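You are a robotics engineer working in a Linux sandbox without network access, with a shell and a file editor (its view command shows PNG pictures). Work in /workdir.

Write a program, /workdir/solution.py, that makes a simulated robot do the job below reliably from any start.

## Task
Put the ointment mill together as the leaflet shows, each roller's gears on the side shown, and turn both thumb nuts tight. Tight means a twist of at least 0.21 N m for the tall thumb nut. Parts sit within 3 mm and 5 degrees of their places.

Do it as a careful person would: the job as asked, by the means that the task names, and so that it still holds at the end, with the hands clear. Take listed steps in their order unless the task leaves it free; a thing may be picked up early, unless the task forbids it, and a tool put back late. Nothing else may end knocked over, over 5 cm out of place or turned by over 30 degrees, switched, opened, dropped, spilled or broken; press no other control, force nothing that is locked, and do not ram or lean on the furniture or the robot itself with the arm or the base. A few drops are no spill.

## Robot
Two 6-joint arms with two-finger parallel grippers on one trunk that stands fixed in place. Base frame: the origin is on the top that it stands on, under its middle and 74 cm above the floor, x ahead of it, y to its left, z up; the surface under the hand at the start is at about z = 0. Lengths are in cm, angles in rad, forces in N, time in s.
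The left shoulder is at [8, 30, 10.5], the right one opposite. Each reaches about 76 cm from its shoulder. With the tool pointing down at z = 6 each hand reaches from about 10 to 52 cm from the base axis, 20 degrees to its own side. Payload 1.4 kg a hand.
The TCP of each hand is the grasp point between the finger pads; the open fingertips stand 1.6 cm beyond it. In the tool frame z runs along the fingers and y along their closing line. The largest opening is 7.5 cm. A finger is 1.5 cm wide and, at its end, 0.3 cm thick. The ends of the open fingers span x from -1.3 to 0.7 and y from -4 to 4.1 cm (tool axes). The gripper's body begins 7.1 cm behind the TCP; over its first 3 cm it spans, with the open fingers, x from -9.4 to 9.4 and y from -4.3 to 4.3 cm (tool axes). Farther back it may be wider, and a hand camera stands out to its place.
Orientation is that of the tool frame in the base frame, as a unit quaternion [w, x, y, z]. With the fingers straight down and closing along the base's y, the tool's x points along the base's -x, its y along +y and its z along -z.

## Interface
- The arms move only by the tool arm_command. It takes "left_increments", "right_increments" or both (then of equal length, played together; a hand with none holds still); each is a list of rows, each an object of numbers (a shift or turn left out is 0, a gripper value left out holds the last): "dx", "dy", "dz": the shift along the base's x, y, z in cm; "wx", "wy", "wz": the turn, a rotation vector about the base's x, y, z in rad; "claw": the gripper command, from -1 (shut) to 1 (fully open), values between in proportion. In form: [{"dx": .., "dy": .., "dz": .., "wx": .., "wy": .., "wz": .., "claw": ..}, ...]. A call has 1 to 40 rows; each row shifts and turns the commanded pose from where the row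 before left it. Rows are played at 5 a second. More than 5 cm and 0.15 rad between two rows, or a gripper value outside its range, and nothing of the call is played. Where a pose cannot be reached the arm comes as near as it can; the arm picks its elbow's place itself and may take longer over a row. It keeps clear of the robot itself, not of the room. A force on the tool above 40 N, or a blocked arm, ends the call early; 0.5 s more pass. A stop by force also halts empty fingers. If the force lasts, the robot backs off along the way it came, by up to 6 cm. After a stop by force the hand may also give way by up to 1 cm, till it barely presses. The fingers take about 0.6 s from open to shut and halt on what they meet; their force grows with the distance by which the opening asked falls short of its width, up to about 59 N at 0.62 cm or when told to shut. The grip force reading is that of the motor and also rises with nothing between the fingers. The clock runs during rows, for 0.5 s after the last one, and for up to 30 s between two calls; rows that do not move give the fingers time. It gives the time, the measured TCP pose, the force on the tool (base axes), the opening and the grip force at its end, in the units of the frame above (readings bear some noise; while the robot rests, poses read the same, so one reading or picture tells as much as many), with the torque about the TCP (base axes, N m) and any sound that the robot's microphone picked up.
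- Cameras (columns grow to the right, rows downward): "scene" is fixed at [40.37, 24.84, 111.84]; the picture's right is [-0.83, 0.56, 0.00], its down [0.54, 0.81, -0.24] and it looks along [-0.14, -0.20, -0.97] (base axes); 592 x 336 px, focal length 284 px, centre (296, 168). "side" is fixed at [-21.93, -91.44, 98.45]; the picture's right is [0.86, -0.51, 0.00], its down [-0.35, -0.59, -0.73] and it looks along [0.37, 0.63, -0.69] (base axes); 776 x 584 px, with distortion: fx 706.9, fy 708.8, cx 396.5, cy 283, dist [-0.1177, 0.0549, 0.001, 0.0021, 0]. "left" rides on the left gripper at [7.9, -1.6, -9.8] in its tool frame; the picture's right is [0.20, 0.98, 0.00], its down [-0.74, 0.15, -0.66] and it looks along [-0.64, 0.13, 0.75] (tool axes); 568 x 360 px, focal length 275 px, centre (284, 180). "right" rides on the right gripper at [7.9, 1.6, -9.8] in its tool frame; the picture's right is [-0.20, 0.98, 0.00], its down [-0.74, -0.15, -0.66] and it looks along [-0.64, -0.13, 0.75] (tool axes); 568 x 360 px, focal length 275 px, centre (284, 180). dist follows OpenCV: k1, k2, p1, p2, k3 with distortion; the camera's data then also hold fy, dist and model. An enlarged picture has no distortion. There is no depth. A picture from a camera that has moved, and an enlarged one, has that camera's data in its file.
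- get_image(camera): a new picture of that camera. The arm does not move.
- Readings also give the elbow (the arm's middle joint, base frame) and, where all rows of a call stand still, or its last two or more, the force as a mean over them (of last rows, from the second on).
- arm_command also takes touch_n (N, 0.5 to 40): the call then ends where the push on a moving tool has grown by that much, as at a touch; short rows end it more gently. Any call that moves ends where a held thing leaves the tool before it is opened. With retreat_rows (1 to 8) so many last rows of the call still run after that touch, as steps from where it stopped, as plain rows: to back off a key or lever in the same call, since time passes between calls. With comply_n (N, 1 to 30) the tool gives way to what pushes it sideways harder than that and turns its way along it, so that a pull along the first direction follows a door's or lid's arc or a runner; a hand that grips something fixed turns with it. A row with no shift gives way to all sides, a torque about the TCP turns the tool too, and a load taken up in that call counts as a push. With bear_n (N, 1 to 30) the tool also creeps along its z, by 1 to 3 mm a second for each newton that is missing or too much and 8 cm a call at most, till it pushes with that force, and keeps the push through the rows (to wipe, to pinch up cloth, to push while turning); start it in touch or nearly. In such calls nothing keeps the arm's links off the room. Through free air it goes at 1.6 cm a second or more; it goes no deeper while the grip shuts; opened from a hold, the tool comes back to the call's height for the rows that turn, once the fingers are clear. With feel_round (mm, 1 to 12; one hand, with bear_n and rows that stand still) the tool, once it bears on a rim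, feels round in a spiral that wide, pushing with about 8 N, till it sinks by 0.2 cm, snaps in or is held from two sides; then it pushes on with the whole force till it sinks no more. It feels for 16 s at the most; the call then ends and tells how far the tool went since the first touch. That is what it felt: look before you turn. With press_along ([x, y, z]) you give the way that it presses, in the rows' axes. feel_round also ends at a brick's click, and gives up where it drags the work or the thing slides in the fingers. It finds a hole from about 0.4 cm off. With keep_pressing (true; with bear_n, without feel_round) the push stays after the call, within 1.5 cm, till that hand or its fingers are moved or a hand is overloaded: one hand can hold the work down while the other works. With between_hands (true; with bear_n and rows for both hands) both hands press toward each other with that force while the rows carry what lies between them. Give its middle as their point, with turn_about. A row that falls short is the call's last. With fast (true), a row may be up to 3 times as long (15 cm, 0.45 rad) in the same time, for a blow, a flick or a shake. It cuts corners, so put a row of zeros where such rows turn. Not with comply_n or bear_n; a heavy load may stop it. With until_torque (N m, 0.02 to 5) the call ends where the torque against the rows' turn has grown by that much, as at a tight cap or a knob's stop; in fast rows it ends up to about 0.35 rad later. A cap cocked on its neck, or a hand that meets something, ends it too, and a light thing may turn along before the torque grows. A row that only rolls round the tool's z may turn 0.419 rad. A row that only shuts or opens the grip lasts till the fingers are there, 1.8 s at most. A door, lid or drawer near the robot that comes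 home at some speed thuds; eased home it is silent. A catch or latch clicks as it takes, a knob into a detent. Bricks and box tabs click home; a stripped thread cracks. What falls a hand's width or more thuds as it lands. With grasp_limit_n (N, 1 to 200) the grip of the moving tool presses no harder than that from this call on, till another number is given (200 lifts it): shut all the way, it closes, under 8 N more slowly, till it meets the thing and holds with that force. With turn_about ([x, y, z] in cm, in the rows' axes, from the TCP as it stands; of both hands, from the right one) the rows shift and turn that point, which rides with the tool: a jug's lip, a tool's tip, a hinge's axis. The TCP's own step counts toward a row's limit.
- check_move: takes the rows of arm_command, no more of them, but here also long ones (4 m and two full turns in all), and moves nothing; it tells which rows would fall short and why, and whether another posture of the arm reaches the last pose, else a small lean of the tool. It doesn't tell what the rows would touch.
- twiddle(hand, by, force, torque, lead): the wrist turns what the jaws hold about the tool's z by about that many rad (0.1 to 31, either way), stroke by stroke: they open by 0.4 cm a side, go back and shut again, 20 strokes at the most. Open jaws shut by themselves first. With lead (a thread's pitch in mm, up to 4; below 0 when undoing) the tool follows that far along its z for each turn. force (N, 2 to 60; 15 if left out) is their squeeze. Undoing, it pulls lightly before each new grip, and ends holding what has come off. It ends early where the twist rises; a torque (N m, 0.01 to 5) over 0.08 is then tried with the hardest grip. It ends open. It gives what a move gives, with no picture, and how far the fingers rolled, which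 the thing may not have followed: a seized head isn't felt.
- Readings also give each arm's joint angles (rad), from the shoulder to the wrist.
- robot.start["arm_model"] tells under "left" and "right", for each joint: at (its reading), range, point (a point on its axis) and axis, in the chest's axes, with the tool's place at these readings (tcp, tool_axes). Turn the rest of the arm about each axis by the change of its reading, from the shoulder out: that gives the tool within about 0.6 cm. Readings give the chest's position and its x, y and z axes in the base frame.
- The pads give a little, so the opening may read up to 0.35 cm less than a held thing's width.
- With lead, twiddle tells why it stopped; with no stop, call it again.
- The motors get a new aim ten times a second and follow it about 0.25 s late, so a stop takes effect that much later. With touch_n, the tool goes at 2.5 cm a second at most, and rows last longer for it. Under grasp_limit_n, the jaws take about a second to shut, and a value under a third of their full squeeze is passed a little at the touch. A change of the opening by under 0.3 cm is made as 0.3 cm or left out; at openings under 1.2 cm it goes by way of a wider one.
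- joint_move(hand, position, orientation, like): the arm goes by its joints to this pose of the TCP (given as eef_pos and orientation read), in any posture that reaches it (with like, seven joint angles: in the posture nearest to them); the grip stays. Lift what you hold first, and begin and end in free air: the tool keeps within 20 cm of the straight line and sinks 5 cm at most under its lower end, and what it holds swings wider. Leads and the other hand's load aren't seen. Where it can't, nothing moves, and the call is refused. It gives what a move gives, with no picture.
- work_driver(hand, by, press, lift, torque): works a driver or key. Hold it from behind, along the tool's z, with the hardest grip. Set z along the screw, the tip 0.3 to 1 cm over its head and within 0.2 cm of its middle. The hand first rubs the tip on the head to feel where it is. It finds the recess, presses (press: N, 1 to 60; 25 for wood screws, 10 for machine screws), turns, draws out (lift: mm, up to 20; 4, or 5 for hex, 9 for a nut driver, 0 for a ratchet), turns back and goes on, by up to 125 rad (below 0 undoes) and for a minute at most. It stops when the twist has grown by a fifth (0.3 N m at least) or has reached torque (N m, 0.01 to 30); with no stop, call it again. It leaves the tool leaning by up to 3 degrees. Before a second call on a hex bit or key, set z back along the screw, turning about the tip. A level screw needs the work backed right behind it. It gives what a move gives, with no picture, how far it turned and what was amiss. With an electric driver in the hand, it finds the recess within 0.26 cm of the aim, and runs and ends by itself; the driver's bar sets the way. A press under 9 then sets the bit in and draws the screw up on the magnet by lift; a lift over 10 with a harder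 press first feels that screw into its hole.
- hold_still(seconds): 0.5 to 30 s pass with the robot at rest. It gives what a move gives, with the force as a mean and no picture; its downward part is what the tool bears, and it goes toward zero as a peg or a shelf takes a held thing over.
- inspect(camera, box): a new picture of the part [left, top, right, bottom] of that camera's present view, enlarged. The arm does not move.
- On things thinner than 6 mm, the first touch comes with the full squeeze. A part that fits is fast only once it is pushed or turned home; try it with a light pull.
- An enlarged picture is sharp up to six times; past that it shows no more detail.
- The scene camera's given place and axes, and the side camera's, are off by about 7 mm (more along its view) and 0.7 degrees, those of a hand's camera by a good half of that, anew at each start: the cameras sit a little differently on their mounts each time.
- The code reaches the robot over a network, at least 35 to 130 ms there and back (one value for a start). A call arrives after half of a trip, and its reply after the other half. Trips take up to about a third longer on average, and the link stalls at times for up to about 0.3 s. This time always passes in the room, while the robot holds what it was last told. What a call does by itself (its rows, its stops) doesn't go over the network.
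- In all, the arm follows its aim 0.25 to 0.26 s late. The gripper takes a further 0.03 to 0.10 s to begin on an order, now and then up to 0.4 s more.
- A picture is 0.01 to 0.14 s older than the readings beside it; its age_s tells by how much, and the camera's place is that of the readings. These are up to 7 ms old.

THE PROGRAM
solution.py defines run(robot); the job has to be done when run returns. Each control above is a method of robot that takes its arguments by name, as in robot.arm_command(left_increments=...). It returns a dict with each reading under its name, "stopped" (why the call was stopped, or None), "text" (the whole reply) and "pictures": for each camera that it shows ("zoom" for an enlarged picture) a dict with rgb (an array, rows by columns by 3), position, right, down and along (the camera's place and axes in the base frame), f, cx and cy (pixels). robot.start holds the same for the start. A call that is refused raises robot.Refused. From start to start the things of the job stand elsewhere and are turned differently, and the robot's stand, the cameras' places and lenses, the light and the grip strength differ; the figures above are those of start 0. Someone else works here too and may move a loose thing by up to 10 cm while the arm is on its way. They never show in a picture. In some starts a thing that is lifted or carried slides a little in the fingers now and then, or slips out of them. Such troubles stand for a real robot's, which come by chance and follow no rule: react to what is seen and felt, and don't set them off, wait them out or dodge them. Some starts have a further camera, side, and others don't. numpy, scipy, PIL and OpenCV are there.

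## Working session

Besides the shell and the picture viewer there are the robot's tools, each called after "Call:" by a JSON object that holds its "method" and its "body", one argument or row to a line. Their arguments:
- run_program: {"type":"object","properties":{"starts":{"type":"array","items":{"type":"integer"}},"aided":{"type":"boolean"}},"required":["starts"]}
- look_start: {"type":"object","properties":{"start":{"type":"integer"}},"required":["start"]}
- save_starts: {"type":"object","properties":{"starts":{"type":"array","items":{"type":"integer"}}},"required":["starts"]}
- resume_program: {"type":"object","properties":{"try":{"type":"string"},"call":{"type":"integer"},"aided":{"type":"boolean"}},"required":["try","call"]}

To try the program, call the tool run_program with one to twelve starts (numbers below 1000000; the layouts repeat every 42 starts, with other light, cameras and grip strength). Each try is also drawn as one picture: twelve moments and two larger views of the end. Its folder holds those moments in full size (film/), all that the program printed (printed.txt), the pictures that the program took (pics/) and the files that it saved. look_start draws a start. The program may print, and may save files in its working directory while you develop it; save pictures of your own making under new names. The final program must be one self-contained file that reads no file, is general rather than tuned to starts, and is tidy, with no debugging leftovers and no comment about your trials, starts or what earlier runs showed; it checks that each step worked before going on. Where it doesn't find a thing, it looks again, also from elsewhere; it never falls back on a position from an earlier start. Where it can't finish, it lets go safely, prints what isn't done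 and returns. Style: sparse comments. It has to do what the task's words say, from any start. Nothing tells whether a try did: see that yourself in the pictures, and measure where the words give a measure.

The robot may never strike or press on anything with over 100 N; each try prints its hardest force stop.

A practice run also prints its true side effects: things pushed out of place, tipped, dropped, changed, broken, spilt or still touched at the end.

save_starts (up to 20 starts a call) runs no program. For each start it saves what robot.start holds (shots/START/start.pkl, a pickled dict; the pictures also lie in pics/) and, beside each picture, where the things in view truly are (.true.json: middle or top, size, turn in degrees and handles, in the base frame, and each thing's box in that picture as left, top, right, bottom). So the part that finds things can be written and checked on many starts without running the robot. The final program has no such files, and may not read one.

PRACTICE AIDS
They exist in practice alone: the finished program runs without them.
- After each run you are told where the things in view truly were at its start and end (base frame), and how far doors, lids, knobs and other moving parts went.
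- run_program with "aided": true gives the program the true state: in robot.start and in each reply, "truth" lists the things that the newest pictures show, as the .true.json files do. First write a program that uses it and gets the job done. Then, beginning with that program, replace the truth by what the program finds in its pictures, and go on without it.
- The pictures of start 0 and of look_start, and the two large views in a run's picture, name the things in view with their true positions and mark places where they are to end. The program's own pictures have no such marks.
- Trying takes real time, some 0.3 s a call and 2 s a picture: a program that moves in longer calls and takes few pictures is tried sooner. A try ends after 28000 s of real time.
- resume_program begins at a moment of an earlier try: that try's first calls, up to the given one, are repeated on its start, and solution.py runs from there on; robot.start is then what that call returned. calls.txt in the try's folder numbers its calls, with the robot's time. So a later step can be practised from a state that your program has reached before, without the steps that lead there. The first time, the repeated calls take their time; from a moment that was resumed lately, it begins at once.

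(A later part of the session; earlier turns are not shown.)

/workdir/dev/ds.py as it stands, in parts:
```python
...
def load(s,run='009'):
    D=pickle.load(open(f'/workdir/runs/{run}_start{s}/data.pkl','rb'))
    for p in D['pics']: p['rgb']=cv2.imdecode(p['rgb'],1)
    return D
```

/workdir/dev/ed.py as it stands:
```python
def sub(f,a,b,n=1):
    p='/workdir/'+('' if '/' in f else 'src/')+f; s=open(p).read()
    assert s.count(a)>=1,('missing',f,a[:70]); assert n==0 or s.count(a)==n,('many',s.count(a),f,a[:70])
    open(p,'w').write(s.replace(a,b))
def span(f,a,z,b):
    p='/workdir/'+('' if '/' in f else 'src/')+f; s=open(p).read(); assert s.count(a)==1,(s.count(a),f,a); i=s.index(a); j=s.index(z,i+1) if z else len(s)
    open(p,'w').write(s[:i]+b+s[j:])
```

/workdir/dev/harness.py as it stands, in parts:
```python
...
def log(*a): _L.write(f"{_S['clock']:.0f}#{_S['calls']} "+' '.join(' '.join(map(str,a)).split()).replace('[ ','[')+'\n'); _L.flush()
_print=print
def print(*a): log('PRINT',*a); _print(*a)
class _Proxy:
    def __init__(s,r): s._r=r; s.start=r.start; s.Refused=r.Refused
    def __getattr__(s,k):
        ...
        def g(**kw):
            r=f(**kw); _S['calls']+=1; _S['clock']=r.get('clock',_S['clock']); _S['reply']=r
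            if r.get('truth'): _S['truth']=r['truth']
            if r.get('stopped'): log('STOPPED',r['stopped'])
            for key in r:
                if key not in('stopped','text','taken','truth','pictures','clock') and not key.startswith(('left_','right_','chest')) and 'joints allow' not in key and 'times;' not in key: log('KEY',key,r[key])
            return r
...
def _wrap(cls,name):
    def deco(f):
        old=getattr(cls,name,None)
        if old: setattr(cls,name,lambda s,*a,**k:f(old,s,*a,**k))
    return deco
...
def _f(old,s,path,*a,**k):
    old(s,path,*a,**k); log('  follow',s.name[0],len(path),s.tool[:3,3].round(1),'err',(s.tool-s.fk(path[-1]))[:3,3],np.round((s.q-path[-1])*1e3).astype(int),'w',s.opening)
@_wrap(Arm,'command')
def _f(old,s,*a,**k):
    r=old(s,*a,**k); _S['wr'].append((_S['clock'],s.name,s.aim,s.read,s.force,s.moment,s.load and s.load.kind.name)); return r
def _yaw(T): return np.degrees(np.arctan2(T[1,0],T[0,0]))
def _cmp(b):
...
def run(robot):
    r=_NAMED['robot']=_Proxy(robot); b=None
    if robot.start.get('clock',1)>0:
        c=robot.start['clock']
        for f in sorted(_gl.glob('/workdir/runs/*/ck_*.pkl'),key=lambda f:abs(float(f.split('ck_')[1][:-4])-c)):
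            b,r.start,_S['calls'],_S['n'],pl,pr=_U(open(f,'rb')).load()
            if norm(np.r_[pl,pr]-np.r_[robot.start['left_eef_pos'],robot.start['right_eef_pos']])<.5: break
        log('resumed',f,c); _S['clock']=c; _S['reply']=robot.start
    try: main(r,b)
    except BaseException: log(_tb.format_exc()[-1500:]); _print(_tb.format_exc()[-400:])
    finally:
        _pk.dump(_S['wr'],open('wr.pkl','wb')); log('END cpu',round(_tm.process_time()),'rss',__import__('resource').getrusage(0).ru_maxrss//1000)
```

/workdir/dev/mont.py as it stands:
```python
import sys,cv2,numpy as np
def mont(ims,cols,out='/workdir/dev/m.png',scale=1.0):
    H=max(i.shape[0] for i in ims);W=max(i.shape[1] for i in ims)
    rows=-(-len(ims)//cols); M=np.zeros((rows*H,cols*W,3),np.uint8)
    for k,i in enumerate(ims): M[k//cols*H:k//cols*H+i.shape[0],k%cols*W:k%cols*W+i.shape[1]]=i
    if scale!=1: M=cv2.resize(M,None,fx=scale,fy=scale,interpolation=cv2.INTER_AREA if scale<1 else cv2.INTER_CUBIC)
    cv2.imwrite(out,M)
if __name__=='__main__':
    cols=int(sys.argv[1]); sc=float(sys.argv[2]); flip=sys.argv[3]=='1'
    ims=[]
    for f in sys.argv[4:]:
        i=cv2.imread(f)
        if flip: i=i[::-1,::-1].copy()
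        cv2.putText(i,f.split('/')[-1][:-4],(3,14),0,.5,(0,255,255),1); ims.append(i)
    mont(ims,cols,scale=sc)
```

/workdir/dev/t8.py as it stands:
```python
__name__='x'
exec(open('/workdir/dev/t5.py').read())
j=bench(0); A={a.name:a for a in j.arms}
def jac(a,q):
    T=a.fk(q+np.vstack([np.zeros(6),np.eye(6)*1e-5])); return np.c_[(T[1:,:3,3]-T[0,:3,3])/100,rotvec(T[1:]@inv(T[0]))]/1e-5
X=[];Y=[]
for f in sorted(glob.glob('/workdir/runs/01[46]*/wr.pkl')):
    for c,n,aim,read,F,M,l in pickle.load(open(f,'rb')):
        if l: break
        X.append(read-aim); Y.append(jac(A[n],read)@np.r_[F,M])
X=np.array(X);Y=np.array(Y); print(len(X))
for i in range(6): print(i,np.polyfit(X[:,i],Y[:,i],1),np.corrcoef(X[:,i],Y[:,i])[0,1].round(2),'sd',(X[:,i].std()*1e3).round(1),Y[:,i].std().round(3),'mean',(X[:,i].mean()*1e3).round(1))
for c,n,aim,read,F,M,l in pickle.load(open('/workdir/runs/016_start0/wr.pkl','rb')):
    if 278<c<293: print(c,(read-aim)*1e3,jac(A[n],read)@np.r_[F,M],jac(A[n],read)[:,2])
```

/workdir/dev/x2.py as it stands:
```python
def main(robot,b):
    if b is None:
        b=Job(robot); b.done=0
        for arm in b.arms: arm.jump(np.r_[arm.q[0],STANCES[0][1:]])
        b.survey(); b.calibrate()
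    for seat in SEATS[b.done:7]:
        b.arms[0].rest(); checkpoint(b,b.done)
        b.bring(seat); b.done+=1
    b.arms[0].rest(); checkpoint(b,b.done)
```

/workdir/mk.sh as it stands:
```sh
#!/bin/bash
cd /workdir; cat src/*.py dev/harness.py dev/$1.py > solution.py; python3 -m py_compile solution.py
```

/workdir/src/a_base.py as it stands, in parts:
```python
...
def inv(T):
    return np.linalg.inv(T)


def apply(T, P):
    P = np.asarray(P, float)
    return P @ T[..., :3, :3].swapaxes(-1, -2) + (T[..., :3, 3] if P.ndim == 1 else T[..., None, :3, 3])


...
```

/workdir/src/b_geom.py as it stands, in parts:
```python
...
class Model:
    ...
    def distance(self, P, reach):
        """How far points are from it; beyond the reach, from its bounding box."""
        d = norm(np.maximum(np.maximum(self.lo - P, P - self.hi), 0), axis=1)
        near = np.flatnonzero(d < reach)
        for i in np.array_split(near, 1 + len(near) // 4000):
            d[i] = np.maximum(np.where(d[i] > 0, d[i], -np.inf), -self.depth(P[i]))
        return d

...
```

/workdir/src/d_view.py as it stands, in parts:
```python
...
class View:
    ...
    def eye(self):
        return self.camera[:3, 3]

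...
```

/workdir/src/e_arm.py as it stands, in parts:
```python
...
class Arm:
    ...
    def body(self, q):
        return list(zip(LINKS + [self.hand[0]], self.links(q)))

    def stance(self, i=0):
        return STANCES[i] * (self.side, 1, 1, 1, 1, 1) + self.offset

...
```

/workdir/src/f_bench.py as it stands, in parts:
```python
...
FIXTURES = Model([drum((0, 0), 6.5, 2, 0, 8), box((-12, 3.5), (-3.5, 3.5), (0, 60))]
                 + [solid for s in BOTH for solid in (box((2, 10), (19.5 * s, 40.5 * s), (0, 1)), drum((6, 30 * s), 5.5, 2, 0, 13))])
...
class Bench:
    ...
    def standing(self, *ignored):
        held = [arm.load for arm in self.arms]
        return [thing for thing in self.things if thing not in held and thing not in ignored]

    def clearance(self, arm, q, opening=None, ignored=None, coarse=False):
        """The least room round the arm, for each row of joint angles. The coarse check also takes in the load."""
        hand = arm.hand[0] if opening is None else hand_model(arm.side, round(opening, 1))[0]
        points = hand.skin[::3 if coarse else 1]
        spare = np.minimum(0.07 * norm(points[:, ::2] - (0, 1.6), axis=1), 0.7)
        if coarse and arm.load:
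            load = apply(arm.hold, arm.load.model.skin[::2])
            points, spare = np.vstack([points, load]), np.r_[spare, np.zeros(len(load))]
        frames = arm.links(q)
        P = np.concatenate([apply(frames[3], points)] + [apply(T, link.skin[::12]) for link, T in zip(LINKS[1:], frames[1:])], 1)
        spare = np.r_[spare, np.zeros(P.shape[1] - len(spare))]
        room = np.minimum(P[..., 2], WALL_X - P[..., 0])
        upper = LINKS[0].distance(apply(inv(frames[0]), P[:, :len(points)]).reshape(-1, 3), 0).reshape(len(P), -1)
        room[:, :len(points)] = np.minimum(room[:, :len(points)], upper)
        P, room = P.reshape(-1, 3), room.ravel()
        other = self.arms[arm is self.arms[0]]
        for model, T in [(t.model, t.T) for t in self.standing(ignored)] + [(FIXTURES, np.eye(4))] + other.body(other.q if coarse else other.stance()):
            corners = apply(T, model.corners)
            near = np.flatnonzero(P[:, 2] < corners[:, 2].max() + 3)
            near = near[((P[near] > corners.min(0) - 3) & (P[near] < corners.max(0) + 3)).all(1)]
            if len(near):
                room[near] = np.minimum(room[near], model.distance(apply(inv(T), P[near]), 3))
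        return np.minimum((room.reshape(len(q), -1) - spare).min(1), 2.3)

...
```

```bash
cd /workdir && cat >> dev/t8.py <<'E'
ok=abs(X).max(1)<.03; X=X[ok];Y=Y[ok]; print(len(X))
for i in range(6): print(i,np.polyfit(X[:,i],Y[:,i],1),1/np.polyfit(Y[:,i],X[:,i],1)[0],np.corrcoef(X[:,i],Y[:,i])[0,1].round(2),'sd',(X[:,i].std()*1e3).round(1),Y[:,i].std().round(3),'mean',(X[:,i].mean()*1e3).round(1))
E
python3 dev/t8.py | tail -7; grep -E "follow|trim|dip|load" runs/016_start3/log.txt | tail -32 | head -14 | cut -c1-150;  grep -E "MOVE|STOP|KEY" runs/016_start13/log.txt | cut -c1-200
```

```text
191
0 [ 8.12 -0.01] 1471.4153344607387 0.07 sd 2.9 0.32 mean -0.1
1 [10.25  0.02] 398.29841113053595 0.16 sd 6.0 0.385 mean 0.7
2 [51.11 -0.03] 301.36569529007784 0.41 sd 6.2 0.771 mean 2.2
3 [11.3   0.04] 486.5179725337371 0.15 sd 6.7 0.497 mean 0.7
4 [ 2.3  -0.01] 279.1347049382106 0.09 sd 6.5 0.164 mean 0.2
5 [6.08 0.01] 42.900295403392846 0.38 sd 6.1 0.098 mean 0.3
171#77 load [2.09 -0.57 15.14] TRUE [2. -0.4 16.1] yaw 89 tilt 0 mine-true [0.1 -0.2 0. ] myaw -1 frame [30.4, 5.0] -90 F [0. -2. -2.]
173#78 follow r 5 [25.9 5.6 13.4] err [-0.31 -0.16 -0.56] [9 5 10 2 -13 -12] w 0.24
174#80 load [2.03 -0.32 11.25] TRUE [2.1 -0.3 12.4] yaw 89 tilt 1 mine-true [-0.1 -0. -0.2] myaw -0 frame [30.4, 5.0] -90 F [1. 2. 0.]
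176#81 follow r 1 [26. 6. 13.5] err [-0.24 0.17 -0.37] [8 7 4 -5 -6 -11] w 0.24
177#83 load [2.19 -0.07 11.38] TRUE [2.3 0. 12.5] yaw 89 tilt 1 mine-true [-0.1 -0.1 -0.1] myaw -1 frame [30.4, 5.0] -90 F [3. 2. -0.]
181#86 trim {} [-0.14 -0.07 -0.47] -> [-0.34 0.22 -0.17] 3
193#96 trim {'coast': True} [-0.34 0.22 0.43] -> [-0.19 0.15 0.43] 10
194#98 load [2.18 0.16 11.4 ] TRUE [2.2 0. 12.6] yaw 89 tilt 1 mine-true [-0. 0.2 -0.2] myaw -1 frame [30.4, 5.0] -90 F [1. 1. -1.]
196#100 trim {} [-0.14 0.17 -0.45] -> [-0.3 0.2 -0.25] 2
208#110 trim {'coast': True} [-0.3 0.2 0.35] -> [-0.42 0.01 -3.26] 10
209#112 load [1.87 -0.61 7.86] TRUE [2.1 -0.1 8.8] yaw 90 tilt 2 mine-true [-0.2 -0.6 0. ] myaw -0 frame [30.4, 5.0] -90 F [5. 5. 2.]
211#113 follow r 5 [25.7 6.6 14.4] err [-0.61 0.41 0.56] [20 -24 17 -24 -10 -16] w 0.24
212#115 load [1.88 0.57 12.04] TRUE [1.8 0.7 13.5] yaw 89 tilt 2 mine-true [0.1 -0.1 -0.5] myaw -1 frame [30.4, 5.0] -90 F [2. -0. 0.]
214#116 follow r 2 [25.6 6.3 14.3] err [-0.59 0.59 -0.06] [23 -8 19 -33 -14 -22] w 0.24
166#68 MOVE drip pan right grip [-6. 0.8 2.1] [0. 0.5 -0.87] from [38.4 -10.2 0. ] to [27.7 10.1 2.6] True
298#162 STOPPED stopped in row 2 (right hand): the force on the tool passed its limit at 40 N (the readings are from after the stop); the commanded pose is now the measured one
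298#162 KEY stops so far 1, the hardest at 40 N
298#162 KEY stopped in row 2 (right hand) the force on the tool passed its limit at 40 N (the readings are from after the stop); the commanded pose is now the measured one
301#163 KEY right hand out of reach, approached as far as the arm can row 9 (row 9: joint 4 at its end (1 is at the shoulder); short by 0.5 cm and 0.0 rad)
301#163 KEY stops so far 1, the hardest at 40 N
```

```bash
cd /workdir && grep -n "correction" src/*.py | cut -c1-160; cat > /tmp/e.py <<'E'
exec(open('/workdir/dev/ed.py').read())
sub('f_bench.py','''        for model, T in [(t.model, t.T) for t in self.standing(ignored)] + [(FIXTURES, np.eye(4))] + other.body(other.q if coarse else other.stance()):
            corners = apply(T, model.corners)
            near = np.flatnonzero(P[:, 2] < corners[:, 2].max() + 3)
            near = near[((P[near] > corners.min(0) - 3) & (P[near] < corners.max(0) + 3)).all(1)]
            if len(near):
                room[near] = np.minimum(room[near], model.distance(apply(inv(T), P[near]), 3))
''','''        obstacles = [(t.model, t.T, 0) for t in self.standing(ignored)] + [(FIXTURES, np.eye(4), 0)]
        for model, T, berth in obstacles + [(*part, 4) for part in other.body(other.q if coarse else other.stance())]:
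            corners = apply(T, model.corners)
            near = np.flatnonzero(P[:, 2] < corners[:, 2].max() + 3 + berth)
            near = near[((P[near] > corners.min(0) - 3 - berth) & (P[near] < corners.max(0) + 3 + berth)).all(1)]
            if len(near):
                room[near] = np.minimum(room[near], model.distance(apply(inv(T), P[near]), 3 + berth) - berth)
''')
sub('dev/harness.py',"""    old(s,path,*a,**k); log('  follow'""","""    q0=s.q; old(s,path,*a,**k); _S['wr'].append((_S['clock'],s.name,np.vstack([q0,path])[-8:],s.q,s.sag,s.force,s.load and s.load.kind.name,s.hold)); log('  follow'""")
span('dev/harness.py',"@_wrap(Arm,'command')","def _yaw","")
sub('dev/harness.py',"_print(_tb.format_exc()[-400:])","_print(_tb.format_exc()[-100:])")
sub('dev/harness.py',"log(_tb.format_exc()[-1500:])","log('EXC',[f'{f.name}:{f.lineno}' for f in _tb.extract_tb(__import__('sys').exc_info()[2]) if f.name not in('_f','<lambda>')],_tb.format_exc().splitlines()[-1])")
sub('dev/x2.py','SEATS[b.done:7]','SEATS[b.done:7]')
E
python3 /tmp/e.py; ./mk.sh x2
```

```text
src/e_arm.py:20:        self.correction = np.eye(4)
src/e_arm.py:30:        return self.correction @ shift(6, 30 * self.side, 10.5)
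src/e_arm.py:88:        self.read = self.ik(self.correction @ pose(Rotation.from_quat([x, y, z, w]).as_matrix(), reply[self.name + "_eef_pos"]))
src/e_arm.py:102:                T = inv(self.correction) @ self.fk(np.linspace(self.aim, aim, n))
src/e_arm.py:116:        T = inv(self.correction) @ self.fk(q - self.offset)
src/f_bench.py:89:            arm.correction = np.eye(4)
src/f_bench.py:265:        correction = self.frame.T @ inv(T)
src/f_bench.py:266:        arm.correction, view.camera = correction @ arm.correction, correction @ view.camera
```

Call:
{"method": "run_program", "body": {
  "starts": [0,3,8,13],
  "aided": true
}}

```text
start 0: the program ran to its end; ended at 202 s after 91 calls; force stops 0; side effects: none; picture: runs/017_start0/film.png
truly, at the start (base frame, cm): drip pan middle [16.4, -15.5, 0.9], turned -34.0 degrees; outlet chute middle [37.1, -18.9, 3.3], turned -88.0 degrees; feed hopper middle [23.8, -33.2, 1.9], turned -1.0 degrees; bearing bar middle [20.6, -42.8, 1.8], turned -80.0 degrees; bearing bar middle [47.3, -28.2, 1.8], turned -123.0 degrees; red geared roller middle [33.9, 33.5, 3.9], turned -19.0 degrees; yellow geared roller middle [35.5, 40.9, 3.9], turned -19.0 degrees; green geared roller middle [30.6, 26.7, 3.9], turned -19.0 degrees; tall thumb nut middle [50.8, 27.9, 1.5], turned -26.0 degrees; tall thumb nut middle [61.8, 36.4, 1.5], turned -127.0 degrees; roller draining rack middle [33.9, 36.1, 2.3], turned -19.0 degrees; ointment mill frame middle [30.4, 5.0, 7.2], turned -90.0 degrees; leaflet middle [65.1, 9.1, 13.3], turned -89.0 degrees; batch label box middle [69.9, -53.0, 2.5], turned -102.0 degrees
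truly, at the end (base frame, cm): drip pan middle [17.0, -15.7, 0.9], turned -35.0 degrees; outlet chute middle [37.1, -18.9, 3.3], turned -88.0 degrees; feed hopper middle [23.8, -33.2, 1.9], turned -1.0 degrees; bearing bar middle [20.6, -42.8, 1.8], turned -80.0 degrees; bearing bar middle [47.3, -28.2, 1.8], turned -123.0 degrees; red geared roller middle [33.9, 33.5, 3.9], turned -19.0 degrees; yellow geared roller middle [35.5, 40.9, 3.9], turned -19.0 degrees; green geared roller middle [30.6, 26.7, 3.9], turned -19.0 degrees; tall thumb nut middle [50.8, 27.9, 1.5], turned -26.0 degrees; tall thumb nut middle [61.8, 36.4, 1.5], turned -127.0 degrees; ointment mill frame middle [30.4, 5.0, 7.2], turned -90.0 degrees; roller draining rack middle [33.9, 36.1, 2.3], turned -19.0 degrees; leaflet middle [65.1, 9.1, 13.3], turned -89.0 degrees
.name} does not show in the fingers")
<run_path>.Trouble: the drip pan does not show in the fingers

start 3: the program ran to its end; ended at 303 s after 179 calls; force stops 0; side effects: none; picture: runs/017_start3/film.png
truly, at the start (base frame, cm): drip pan middle [23.0, -22.4, 0.9], turned -48.0 degrees; outlet chute middle [48.6, -6.4, 3.3], turned -61.0 degrees; feed hopper middle [28.2, -44.2, 1.9], turned 114.0 degrees; bearing bar middle [42.0, -28.2, 1.8], turned 170.0 degrees; bearing bar middle [58.2, -29.4, 1.8], turned -118.0 degrees; red geared roller middle [37.9, 33.8, 3.9], turned -6.0 degrees; yellow geared roller middle [37.7, 41.4, 3.9], turned -6.0 degrees; green geared roller middle [36.2, 26.4, 3.9], turned -6.0 degrees; tall thumb nut middle [23.1, 23.5, 1.5], turned 34.0 degrees; tall thumb nut middle [57.4, 28.9, 1.5], turned -100.0 degrees; roller draining rack middle [37.2,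 36.3, 2.3], turned -6.0 degrees; ointment mill frame middle [30.4, 5.0, 7.2], turned -90.0 degrees; leaflet middle [66.6, 1.9, 13.3], turned -91.0 degrees; batch label box middle [69.9, -53.0, 2.5], turned -102.0 degrees
truly, at the end (base frame, cm): drip pan middle [32.5, 4.8, 3.9], turned 90.0 degrees; outlet chute middle [48.6, -6.4, 3.3], turned -61.0 degrees; feed hopper middle [28.2, -44.2, 1.9], turned 114.0 degrees; bearing bar middle [42.0, -28.2, 1.8], turned 170.0 degrees; bearing bar middle [58.2, -29.4, 1.8], turned -118.0 degrees; red geared roller middle [37.0, 4.2, 8.5], turned -90.0 degrees; yellow geared roller middle [37.7, 41.4, 3.9], turned -6.0 degrees; green geared roller middle [36.2, 26.4, 3.9], turned -6.0 degrees; tall thumb nut middle [23.1, 23.5, 1.5], turned 34.0 degrees; tall thumb nut middle [57.4, 28.9, 1.5], turned -100.0 degrees; roller draining rack middle [37.2, 36.3, 2.3], turned -6.0 degrees; ointment mill frame middle [30.4, 5.0, 7.2], turned -90.0 degrees; cream base tub middle [69.9, 65.0, 7.0], turned -78.0 degrees
ind.name} is not where it was seen")
<run_path>.Trouble: the yellow roller is not where it was seen

start 8: the program ran to its end; ended at 140 s after 56 calls; force stops 0; side effects: none; picture: runs/017_start8/film.png
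truly, at the start (base frame, cm): drip pan middle [14.5, -8.0, 0.9], turned -75.0 degrees; outlet chute middle [47.2, -10.7, 3.3], turned -75.0 degrees; feed hopper middle [24.9, -30.3, 1.9], turned 46.0 degrees; bearing bar middle [58.5, -34.8, 1.8], turned -129.0 degrees; bearing bar middle [40.2, -27.3, 1.8], turned -128.0 degrees; red geared roller middle [34.2, 33.7, 3.9], turned -1.0 degrees; yellow geared roller middle [33.3, 41.2, 3.9], turned -1.0 degrees; green geared roller middle [33.2, 26.2, 3.9], turned -1.0 degrees; tall thumb nut middle [58.8, 40.3, 1.5], turned 29.0 degrees; tall thumb nut middle [45.0, 48.2, 1.5], turned 179.0 degrees; roller draining rack middle [33.3, 36.2, 2.3], turned -1.0 degrees; batch label box middle [69.9, -48.0, 2.5], turned -102.0 degrees; ointment mill frame middle [30.4, 10.0, 7.2], turned -90.0 degrees
truly, at the end (base frame, cm): drip pan middle [22.5, -12.6, 0.9], turned -76.0 degrees; outlet chute middle [47.2, -10.7, 3.3], turned -75.0 degrees; feed hopper middle [24.9, -30.3, 1.9], turned 46.0 degrees; bearing bar middle [58.5, -34.8, 1.8], turned -129.0 degrees; bearing bar middle [40.2, -27.3, 1.8], turned -128.0 degrees; red geared roller middle [34.2, 33.7, 3.9], turned -1.0 degrees; yellow geared roller middle [33.3, 41.2, 3.9], turned -1.0 degrees; green geared roller middle [33.2, 26.2, 3.9], turned -1.0 degrees; tall thumb nut middle [58.8, 40.3, 1.5], turned 29.0 degrees; tall thumb nut middle [45.0, 48.2, 1.5], turned 179.0 degrees; ointment mill frame middle [30.4, 10.0, 7.2], turned -90.0 degrees
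ing.kind.name} is not where it was seen")
<run_path>.Trouble: the drip pan is not where it was seen

start 13: the program ran to its end; ended at 344 s after 195 calls; force stops 0; side effects: none; picture: runs/017_start13/film.png
truly, at the start (base frame, cm): drip pan middle [38.5, -10.4, 0.9], turned 25.0 degrees; outlet chute middle [42.1, 23.7, 3.3], turned 79.0 degrees; feed hopper middle [21.5, -8.2, 1.9], turned -54.0 degrees; bearing bar middle [54.9, -21.5, 1.8], turned 99.0 degrees; bearing bar middle [23.7, -28.8, 1.8], turned 54.0 degrees; red geared roller middle [26.6, 30.9, 3.9], turned 3.0 degrees; yellow geared roller middle [25.4, 38.4, 3.9], turned 3.0 degrees; green geared roller middle [26.1, 23.4, 3.9], turned 3.0 degrees; tall thumb nut middle [24.9, 51.4, 1.5], turned 163.0 degrees; tall thumb nut middle [39.2, 51.0, 1.5], turned -61.0 degrees; roller draining rack middle [25.6, 33.3, 2.3], turned 3.0 degrees; ointment mill frame middle [25.4, 10.0, 7.2], turned -90.0 degrees; leaflet middle [61.0, 7.4, 13.3], turned -90.0 degrees; batch label box middle [64.9, -48.0, 2.5], turned -102.0 degrees
truly, at the end (base frame, cm): drip pan middle [27.7, 9.8, 3.9], turned 90.0 degrees; outlet chute middle [42.1, 23.7, 3.3], turned 79.0 degrees; feed hopper middle [21.5, -8.2, 1.9], turned -54.0 degrees; bearing bar middle [54.9, -21.5, 1.8], turned 99.0 degrees; bearing bar middle [23.7, -28.8, 1.8], turned 54.0 degrees; red geared roller middle [32.1, 9.2, 8.5], turned -90.0 degrees; yellow geared roller middle [25.4, 38.4, 3.9], turned 3.0 degrees; green geared roller middle [26.1, 23.4, 3.9], turned 3.0 degrees; tall thumb nut middle [24.9, 51.4, 1.5], turned 163.0 degrees; tall thumb nut middle [39.2, 51.0, 1.5], turned -61.0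 degrees; ointment mill frame middle [25.4, 10.0, 7.2], turned -90.0 degrees; roller draining rack middle [25.6, 33.3, 2.3], turned 3.0 degrees; leaflet middle [61.0, 7.4, 13.3], turned -90.0 degrees
me} from where it lies")
<run_path>.Trouble: no hand can bring the yellow roller from where it lies
```

```bash
cd /workdir && cat > lg <<'E'
#!/bin/bash
# lg RUN START [from-regex] [grep -v regex]
sed -n "/${3:-CHECKPOINT 0}/,\$p" /workdir/runs/$(printf %03d $1)_start$2*/log.txt | grep -Ev "${4:-ZZZ}" | sed 's/ frame \[[^]]*\] -90//; s/ myaw / y/' | cut -c1-${W:-140}
E
chmod +x lg; ./lg 17 0; ./lg 17 3 "CHECKPOINT 0" "fit v"
```

```text
148#60 CHECKPOINT 0 cpu 11
148#60 MOVE drip pan right grip [-6. 0.8 2.1] [0. 0.5 -0.87] from [17. -15.8 0. ] to [33.9 5.2 2.6] True
161#62 follow r 22 [19.8 -10.8 6.9] err [-0.16 -0.19 -0.03] [4 -2 3 8 -1 -5] w 7.5
162#63 claw (1.75,) 1.74 [-0.03 0.03 0. ]
163#65 fit v16 drip pan q71 n106 [0.4 0.43 -0.14] [2 2 9]
163#65 fit v16 drip pan q81 n104 [0.24 -0.16 -0.37] [-4 1 25]
166#66 follow r 4 [20.4 -11. 4.5] err [-0.13 -0.09 -0.07] [1 -1 3 3 3 -7] w 1.74
167#68 fit v17 drip pan q63 n103 [0.26 0.17 0.05] [-1 3 -35]
167#68 fit v17 drip pan q85 n102 [0.07 0.15 0.11] [-8 10 -10]
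169#69 follow r 4 [20.8 -11.3 3.3] err [-0.53 -0.08 1.43] [16 -34 -29 67 3 7] w 1.72
170#71 fit v18 drip pan q85 n89 [0.45 0.37 -0.06] [-10 -5 -10]
170#71 fit v18 drip pan q73 n94 [0.06 0.07 -0.1 ] [-2 1 -9]
183#81 trim {} [-1.05 -0.38 1.66] -> [-0.16 -0.26 1.87] 10
184#82 claw (0,) 0.0 [0.26 0.36 -0.19]
187#83 follow r 6 [22.2 -10.5 7.9] err [0.08 0.03 0.17] [0 0 -7 5 -3 4] w 0.0
188#85 fit v19 drip pan q27 n83 [-0.1 0.08 0.12] [-2 23 -2]
188#85 fit v19 drip pan q40 n77 [0.44 -0.28 -1.03] [-86 -200 17]
188#85 load [-13.41 -20.96 4.67] TRUE [-13.4 -20.7 0.9] yaw -35 tilt 0 mine-true [-0. -0. 4.7] y-128 F [2. 2. 0.]
196#86 follow r 22 [27.8 5.9 20.3] err [-0.1 -0.19 0.57] [2 -9 -9 10 -6 -1] w 0.0
197#88 fit v20 frame q81 n126 [-0.09 0.16 0.04] [6 -2 -2]
197#88 fit v20 drip pan q31 n77 [0.07 0.04 -0.07] [-8 1 0]
197#88 fit v20 drip pan q45 n87 [0.06 0.4 1.34] [-23 -47 2]
197#88 load [2.53 0.17 17.38] TRUE [-13.4 -20.7 0.9] yaw -35 tilt 0 mine-true [15.9 20.9 17.5] y0 F [-1. -2. -1.]
200#89 follow r 7 [28.1 5.7 15.1] err [0.15 0.07 -0.19] [-1 8 -5 -1 -4 -2] w 0.0
201#91 fit v21 frame q77 n179 [0.02 0.02 0.04] [12 0 6]
201#91 fit v21 drip pan q29 n86 [-0.01 -0.01 0.15] [20 4 -12]
201#91 fit v21 drip pan q33 n80 [-0.57 -0.35 -1.02] [58 53 -12]
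201#91 EXC ['run:1299', 'main:1310', 'bring:1177', 'fit_in:1155', 'line_up:1143', 'sight:1138', 'inspect_load:994'] <run_path>.Trouble: the 
201#91 END cpu 16 rss 177
138#58 CHECKPOINT 0 cpu 13
138#58 MOVE drip pan right grip [-6. 0.8 2.1] [0. 0.5 -0.87] from [21.8 -23. 0. ] to [32.2 4.8 2.6] True
150#60 follow r 23 [26.1 -18.6 6.9] err [0.14 -0.01 0.05] [-4 -9 6 -13 -1 11] w 7.49
151#61 claw (1.75,) 1.71 [-0.01 0.02 -0.01]
154#64 follow r 3 [26.3 -19.1 4.8] err [0.06 -0.01 0.06] [-3 -1 -2 0 2 1] w 1.71
157#67 follow r 4 [26.7 -19.7 2. ] err [-0.02 -0.07 0.11] [-2 -9 3 1 0 3] w 1.71
161#71 trim {} [-0.01 -0.04 0.19] -> [0.01 -0.04 0.12] 2
162#72 claw (0,) 0.24 [0.04 0.05 0.02]
164#73 follow r 6 [26.8 -19.7 6.4] err [0.05 0.01 -0.05] [-2 -4 5 -9 1 4] w 0.24
166#75 load [-7.87 -27.82 4.43] TRUE [-7.5 -27.7 5.3] yaw -47 tilt 1 mine-true [-0.7 -0.1 0.1] y-137 F [0. -0. -2.]
173#76 follow r 20 [26. 5.9 17.3] err [-0.27 -0.09 -0.05] [3 -6 9 -1 2 -13] w 0.24
174#78 load [2.07 -0.51 15.27] TRUE [2.1 -0.2 16.2] yaw 89 tilt 1 mine-true [-0. -0.3 0. ] y-1 F [-1. -2. -3.]
177#79 follow r 5 [26.2 5.7 13.4] err [-0.15 -0.41 -0.51] [-2 8 2 17 0 -3] w 0.24
178#81 load [2.09 -0.4 11.33] TRUE [2.2 -0.2 12.3] yaw 89 tilt 1 mine-true [-0.1 -0.2 -0. ] y-1 F [0. 1. -0.]
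179#82 follow r 1 [26.1 5.8 12.8] err [-0.22 -0.35 -0.95] [-1 19 3 17 3 2] w 0.24
180#84 load [2.03 -0.26 10.92] TRUE [2.1 -0.1 12. ] yaw 89 tilt 0 mine-true [-0. -0.2 -0.1] y-1 F [1. 2. -2.]
182#85 follow r 2 [26.1 5.9 13.2] err [-0.24 -0.14 -0.59] [0 11 4 8 6 -4] w 0.24
183#87 load [2.21 -0.14 11.19] TRUE [2.2 -0.1 12.3] yaw 89 tilt 1 mine-true [0. -0. -0.1] y-1 F [3. 4. 0.]
185#88 follow r 1 [26.1 5.7 13.2] err [-0.21 -0.3 -0.68] [-1 11 5 11 4 -3] w 0.24
186#90 load [2.02 -0.43 11.23] TRUE [2.1 -0.2 12.4] yaw 90 tilt 1 mine-true [-0.1 -0.2 -0.2] y-0 F [1. 4. -1.]
188#91 follow r 2 [26.2 6. 13.4] err [-0.15 -0.15 -0.47] [0 12 -3 12 1 -7] w 0.24
189#93 load [2.15 -0.22 11.42] TRUE [2.1 -0.1 12.6] yaw 89 tilt 2 mine-true [0.1 -0.1 -0.2] y-1 F [3. 3. -0.]
190#94 follow r 1 [26.1 5.8 12.9] err [-0.27 -0.34 -0.97] [-1 13 13 7 4 -1] w 0.24
191#96 load [1.98 -0.35 11.03] TRUE [2.1 -0.2 12.1] yaw 90 tilt 1 mine-true [-0.1 -0.1 -0.1] y-1 F [1. 1. -3.]
193#97 follow r 2 [26.1 5.8 13.2] err [-0.27 -0.22 -0.66] [2 8 10 5 2 0] w 0.24
195#98 dip 0.81 [-0.05 -0.12 -0.86]
196#100 load [2. -0.31 10.37] TRUE [2.1 -0.2 11.5] yaw 90 tilt 1 mine-true [-0.1 -0.1 -0.2] y-0 F [-1. -1. -2.]
199#101 follow r 8 [25.9 5.6 6.5] err [-0.44 -0.39 0.05] [2 -5 -2 27 5 0] w 0.24
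200#103 load [1.99 -0.35 4.65] TRUE [2. -0.2 5.7] yaw 90 tilt 1 mine-true [0. -0.2 -0.1] y-0 F [-0. 1. -0.]
201#104 follow r 1 [25.9 5.8 6.3] err [-0.39 -0.3 0.09] [0 -10 7 12 10 1] w 0.24
202#106 load [2.06 -0.36 4.61] TRUE [2.1 -0.2 5.6] yaw 90 tilt 1 mine-true [-0. -0.2 -0. ] y-1 F [-0. -1. -1.]
204#107 trim {} [-0.27 -0.35 0.21] -> [-0.01 -0.22 0.09] 1
206#109 trim {'coast': True} [-0.01 -0.22 0.69] -> [0.05 0.06 0.76] 2
207#111 load [2.32 0.09 4.57] TRUE [2.4 0.2 5.5] yaw 90 tilt 2 mine-true [-0.1 -0.2 0. ] y-0 F [1. 1. -2.]
207#111 trim {} [-0. 0.09 0.17] -> [-0. 0.09 0.17] 0
207#111 trim {'coast': True} [-0. 0.09 0.77] -> [-0. 0.09 0.77] 0
209#112 dip 1.49 [-0.15 -0.15 -1.14]
210#114 load [2.21 -0.06 3.37] TRUE [2.3 0. 4.4] yaw 90 tilt 1 mine-true [-0.1 -0.1 -0.1] y-0 F [0. 1. -1.]
212#115 follow r 3 [26. 5.8 4.9] err [-0.31 -0.22 0.8 ] [0 -17 -12 35 7 -4] w 0.24
213#117 load [2.06 -0.22 3.11] TRUE [2.1 -0.2 4.1] yaw 90 tilt 1 mine-true [-0. -0.1 -0. ] y-0 F [1. 0. 5.]
214#118 claw (1.75,) 1.75 [0.19 0.26 0.12]
217#119 follow r 7 [25.9 4.6 9.7] err [-0.1 -0.1 -0.06] [-2 0 2 4 7 2] w 1.75
218#121 CHECK drip pan [2.13 -0.24 3.09] TRUE [2.1 -0.2 3.9] yaw 90 tilt 0 mine-true [0. -0.1 0.2] y-1
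219#122 CHECKPOINT 1 cpu 19
219#122 MOVE red roller left grip [-0.3 0. 0.8] [0.34 -0. -0.94] from [36.9 33.6 3.9] to [36.6 4.8 8.2] True
232#124 follow r 44 [-4.4 -51.4 24.6] err [0.01 0.14 0.17] [0 0 -8 10 -1 3] w 1.75
239#126 follow l 28 [35.9 33.7 9.8] err [0.08 -0.06 0.16] [-3 -7 1 -4 1 0] w 7.49
240#127 claw (5.8500000000000005,) 5.92 [0. 0. 0.]
244#130 follow l 4 [35.7 34.1 7.3] err [0.14 0.03 0.15] [0 -6 1 -7 1 0] w 5.92
247#133 follow l 4 [36. 34. 4.6] err [0.06 0.03 0.1 ] [0 -8 5 -8 1 -2] w 5.92
251#138 trim {} [0.17 0.11 0.17] -> [-0.01 -0.02 -0.02] 3
252#139 claw (0,) 4.03 [0. 0.01 0. ]
255#140 follow l 6 [34.7 33.8 7.7] err [-1.09 -0.09 -1.17] [2 20 20 20 0 -1] w 4.03
256#142 load [4.76 28.91 6.9 ] TRUE [6.2 28.6 7.1] yaw -6 tilt 16 mine-true [-0.2 0.2 -0.3] y-7 F [2. -0. -4.]
261#143 follow l 17 [35.5 5.9 16.4] err [-0.92 0.79 -1.15] [0 5 23 33 -1 6] w 4.03
262#145 load [5.64 0.75 15.64] TRUE [5.7 -0.2 15.7] yaw -89 tilt 4 mine-true [-0. -0. -0.1] y-90 F [-3. 3. -8.]
264#146 follow l 5 [35.8 5.2 13.2] err [-0.62 0.18 -0.2 ] [-2 -7 10 14 -11 5] w 4.03
265#148 load [6.07 0.09 12.38] TRUE [6.2 -0.9 12.4] yaw -88 tilt 7 mine-true [-0.1 0. -0.1] y-89 F [0. 0. -2.]
268#149 follow l 4 [36.3 5.2 11.8] err [-0.18 0.15 -1.52] [-1 30 13 -1 2 1] w 4.03
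269#151 load [6.57 0.23 11. ] TRUE [6.6 -0.8 11.1] yaw -90 tilt 1 mine-true [-0. 0.1 -0.1] y-91 F [2. -2. -5.]
270#152 follow l 3 [36.4 5.3 11.7] err [-0.11 0.23 -1.55] [0 29 14 -3 6 0] w 4.03
272#154 load [6.58 0.24 11.02] TRUE [6.6 -0.8 11.1] yaw -90 tilt 1 mine-true [-0. 0.1 -0.1] y-90 F [3. -3. -5.]
273#155 follow l 2 [36.4 5.3 11.9] err [-0.11 0.26 -1.34] [1 27 9 3 7 3] w 4.03
274#157 load [6.53 0.24 11.22] TRUE [6.6 -0.8 11.4] yaw -90 tilt 1 mine-true [-0.1 0.1 -0.2] y-90 F [3. -3. -4.]
276#158 follow l 2 [36.3 5.2 11.9] err [-0.19 0.17 -1.36] [-2 26 11 2 5 2] w 4.03
277#160 load [6.53 0.23 11.22] TRUE [6.6 -0.8 11.4] yaw -90 tilt 1 mine-true [-0.1 0.1 -0.2] y-90 F [2. -3. -5.]
279#161 follow l 2 [36.3 5.3 11.9] err [-0.18 0.18 -1.36] [-1 27 9 3 4 4] w 4.03
280#163 load [6.53 0.24 11.23] TRUE [6.6 -0.8 11.4] yaw -90 tilt 1 mine-true [-0.1 0.1 -0.2] y-90 F [3. -3. -4.]
282#164 follow l 2 [36.3 5.3 11.9] err [-0.17 0.19 -1.36] [-1 26 11 1 6 4] w 4.03
284#165 dip 0.25 [0.04 -0.02 -0.72]
285#167 load [6.6 0.25 10.59] TRUE [6.7 -0.8 10.7] yaw -90 tilt 2 mine-true [-0.1 0.1 -0.1] y-91 F [2. -3. -2.]
287#168 follow l 6 [36.4 5.3 9. ] err [-0.1 0.27 0.31] [2 -7 -7 21 4 -1] w 4.03
288#170 load [6.6 0.22 8.32] TRUE [6.7 -0.8 8.5] yaw -90 tilt 2 mine-true [-0.1 0.1 -0.2] y-91 F [0. 0. 0.]
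290#171 claw (5.8500000000000005,) 5.84 [0.08 -0.07 0.03]
292#172 follow l 7 [35.3 6.6 13.6] err [0.02 0.14 -0.16] [2 4 -1 5 1 -4] w 5.84
293#174 CHECK red roller [6.65 0.03 8.28] TRUE [6.6 -0.8 8.5] yaw -90 tilt 6 mine-true [0. -0.1 -0.2] y-91
295#175 CHECKPOINT 2 cpu 25
295#175 MOVE yellow roller left grip [-0.3 0. 0.8] [0.34 -0. -0.94] from [37.8 41.1 3.9] to [32.4 4.8 8.2] True
301#176 follow l 18 [36.4 41.1 9.8] err [-0.23 -0.07 0.1 ] [0 -7 3 7 1 0] w 5.84
302#177 claw (5.8500000000000005,) 5.84 [0. 0. 0.]
303#179 EXC ['run:1299', 'main:1310', 'bring:1175', 'pick:1104', 'locate:983'] <run_path>.Trouble: the yellow roller is not where it was see
303#179 END cpu 26 rss 178
```

```bash
cd /workdir/runs; python3 ../dev/mont.py 2 1 0 017_start0/v016.jpg 017_start0/v017.jpg 017_start0/v018.jpg $(ls 017_start3/v*.jpg | tail -1) 017_start3/v012.jpg 017_start3/v005.jpg; tail -4 017_start3/log.txt | cut -c1-150; grep -E "calib| \? " 017_start0/log.txt
```

```text
303#179 fit v48 yellow roller q79 n134 [-0.6 0.26 -0.5 ] [1 7 1]
303#179 fit v48 yellow roller q52 n154 [0.08 0.18 -0.5 ] [0 6 2]
303#179 EXC ['run:1299', 'main:1310', 'bring:1175', 'pick:1104', 'locate:983'] <run_path>.Trouble: the yellow roller is not where it was seen
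303#179 END cpu 26 rss 178
79#35 fit v8 ? q54 n908 [0.04 -0.11 -0.16] [1 0 -1]
146#59 fit v15 ? q57 n908 [-0.04 0.01 0.14] [-1 0 1]
146#59 calib [27. 6. 7. -29. -29. -45.] [-0.05 0.2 0.15 1.16 -3.68 3.72]
146#59 calib [-3. 14. -7. -36. 19. 11.] [-0.05 0.16 0.15 -8.86 -3.89 -4.4 ]
```

View /workdir/dev/m.png

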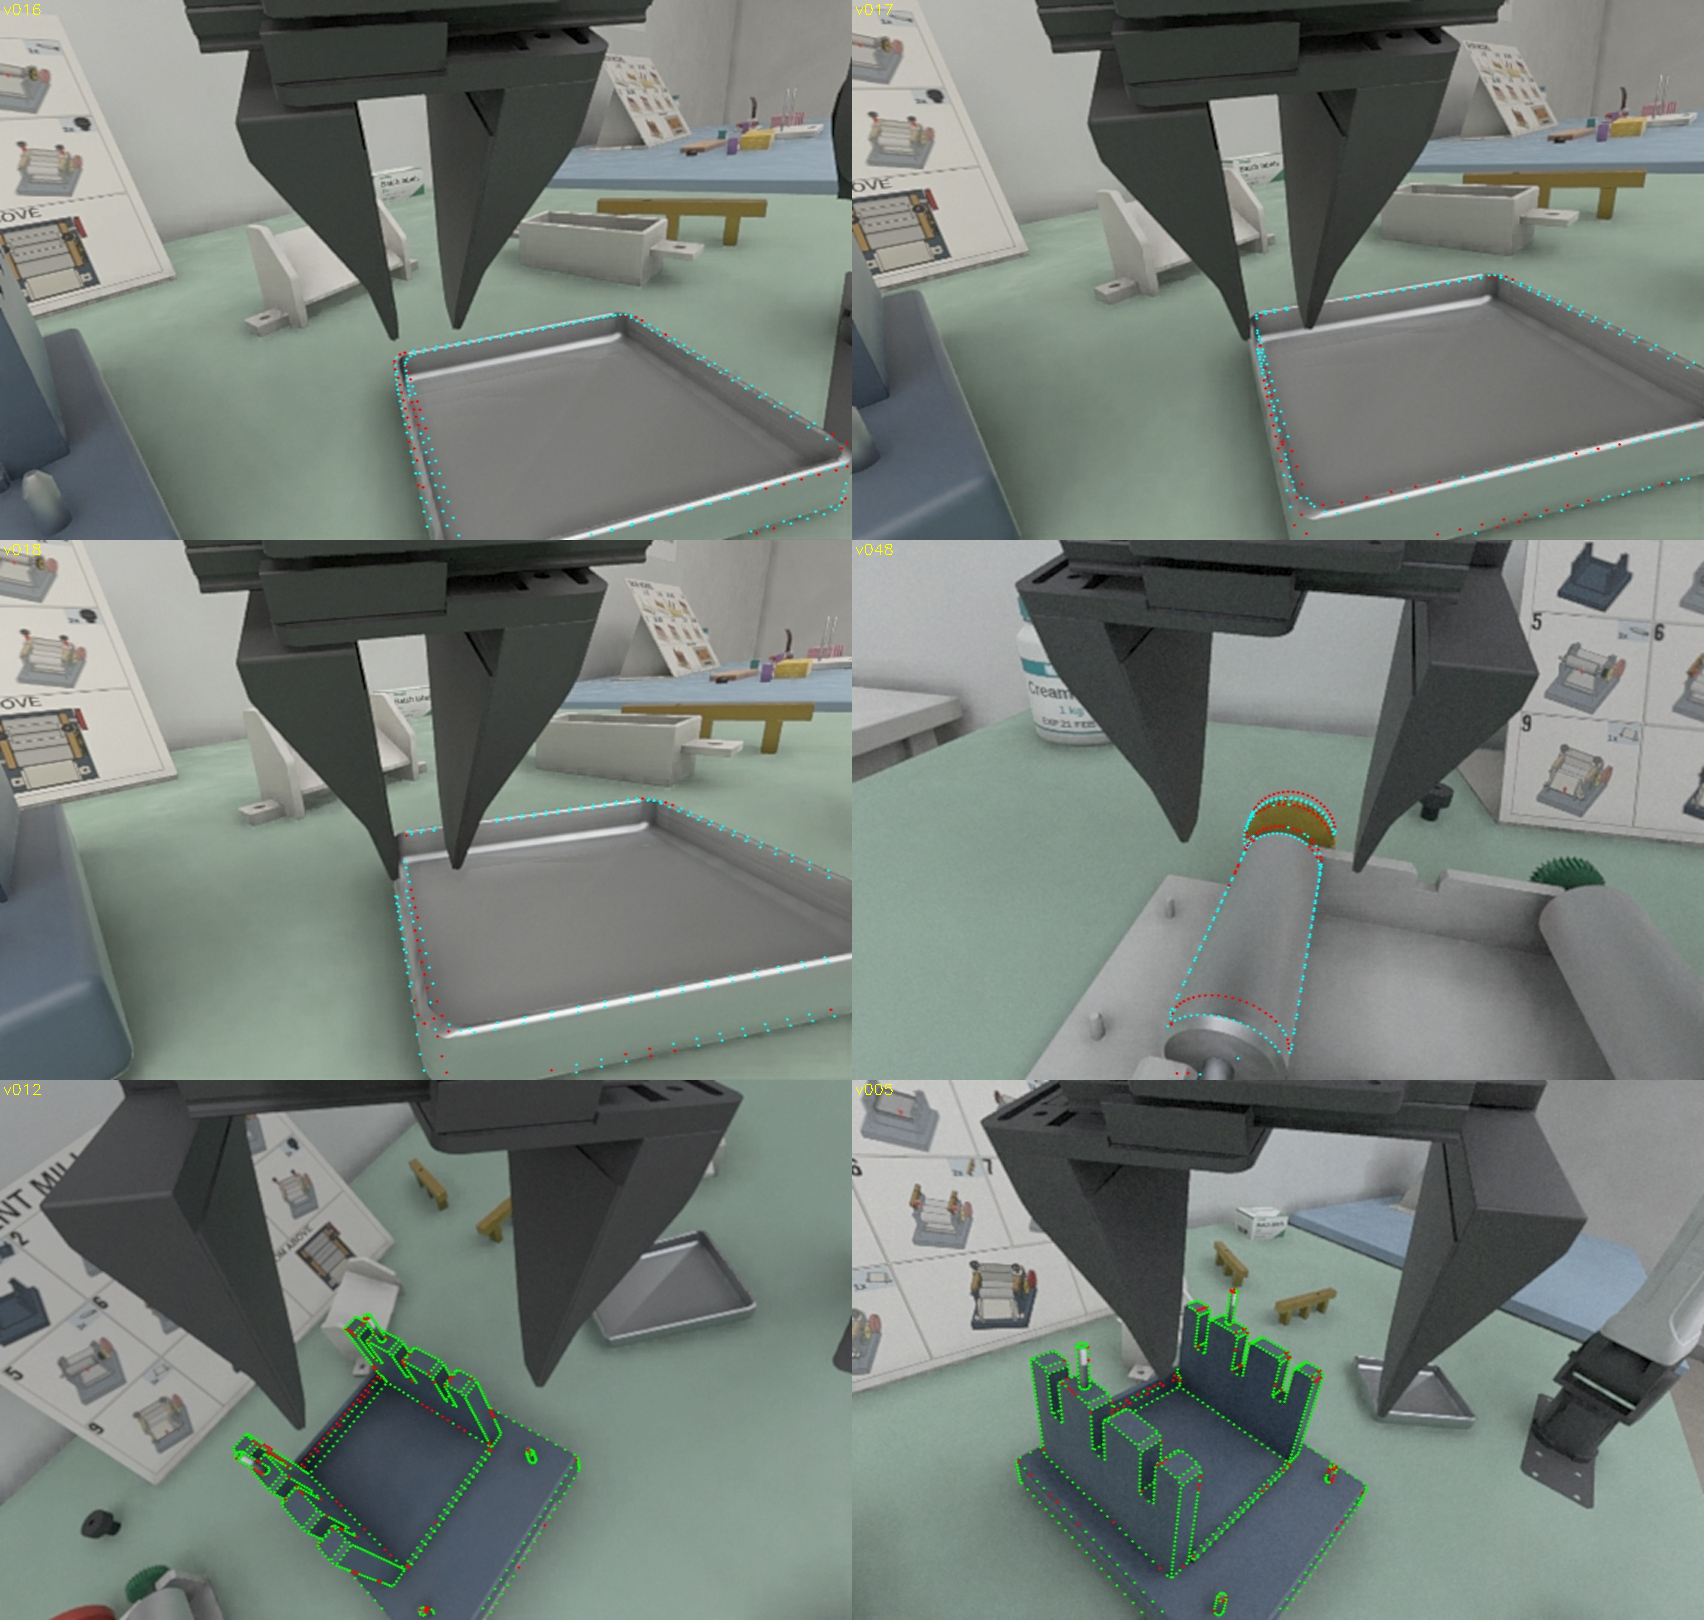

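```bash
cd /workdir; ls runs/017_start3/pics | sed -n '1,200p' | grep -v json | tr '\n' ' ' | cut -c1-1200; echo; cat runs/017_start3/pics/$(ls runs/017_start3/pics | grep right.json | tail -1) | cut -c1-400; ls runs/017_start3/pics | grep true | head -3; python3 - <<'E'
import cv2,glob,numpy as np
f=sorted(glob.glob('/workdir/runs/017_start3/pics/*_right.png')); g=sorted(glob.glob('/workdir/runs/017_start0/pics/*_right.png')); h=sorted(glob.glob('/workdir/runs/016_start0/pics/*_right.png'))
def L(p,b): 
    im=cv2.imread(p)[::-1,::-1][b[1]:b[1]+200,b[0]:b[0]+330]; return ((cv2.resize(im,None,fx=2.7,fy=2.7,interpolation=cv2.INTER_CUBIC)/255)**.7*255).astype(np.uint8)
cv2.imwrite('/workdir/dev/m.png',np.vstack([np.hstack([L(f[-1],(200,160)),L(f[-2],(200,160))]),np.hstack([L(g[-4],(230,160)),L(h[-1],(200,160))])]))
E
```

```text
000_left.png 000_right.png 000_scene.png 000_side.png 009_zoom.png 010_zoom.png 011_zoom.png 012_zoom.png 013_zoom.png 014_zoom.png 015_zoom.png 016_zoom.png 020_left.png 025_left.png 029_left.png 033_left.png 037_left.png 042_left.png 050_right.png 055_right.png 059_right.png 063_right.png 066_right.png 071_right.png 078_right.png 081_right.png 085_right.png 091_right.png 095_right.png 098_right.png 101_right.png 105_right.png 108_right.png 111_right.png 114_right.png 119_right.png 122_right.png 125_right.png 131_right.png 134_right.png 137_right.png 142_right.png 151_left.png 155_left.png 158_left.png 165_left.png 169_left.png 172_left.png 175_left.png 178_left.png 181_left.png 185_left.png 188_left.png 192_left.png 195_left.png 200_left.png 205_left.png 

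{"position": [24.07, -5.85, 14.78], "right": [-0.9813, 0.1769, 0.0761], "down": [0.1191, 0.2472, 0.9616], "along": [0.1513, 0.9527, -0.2636], "f": 275.0, "cx": 284.0, "cy": 180.0, "age_s": 0.031}
```

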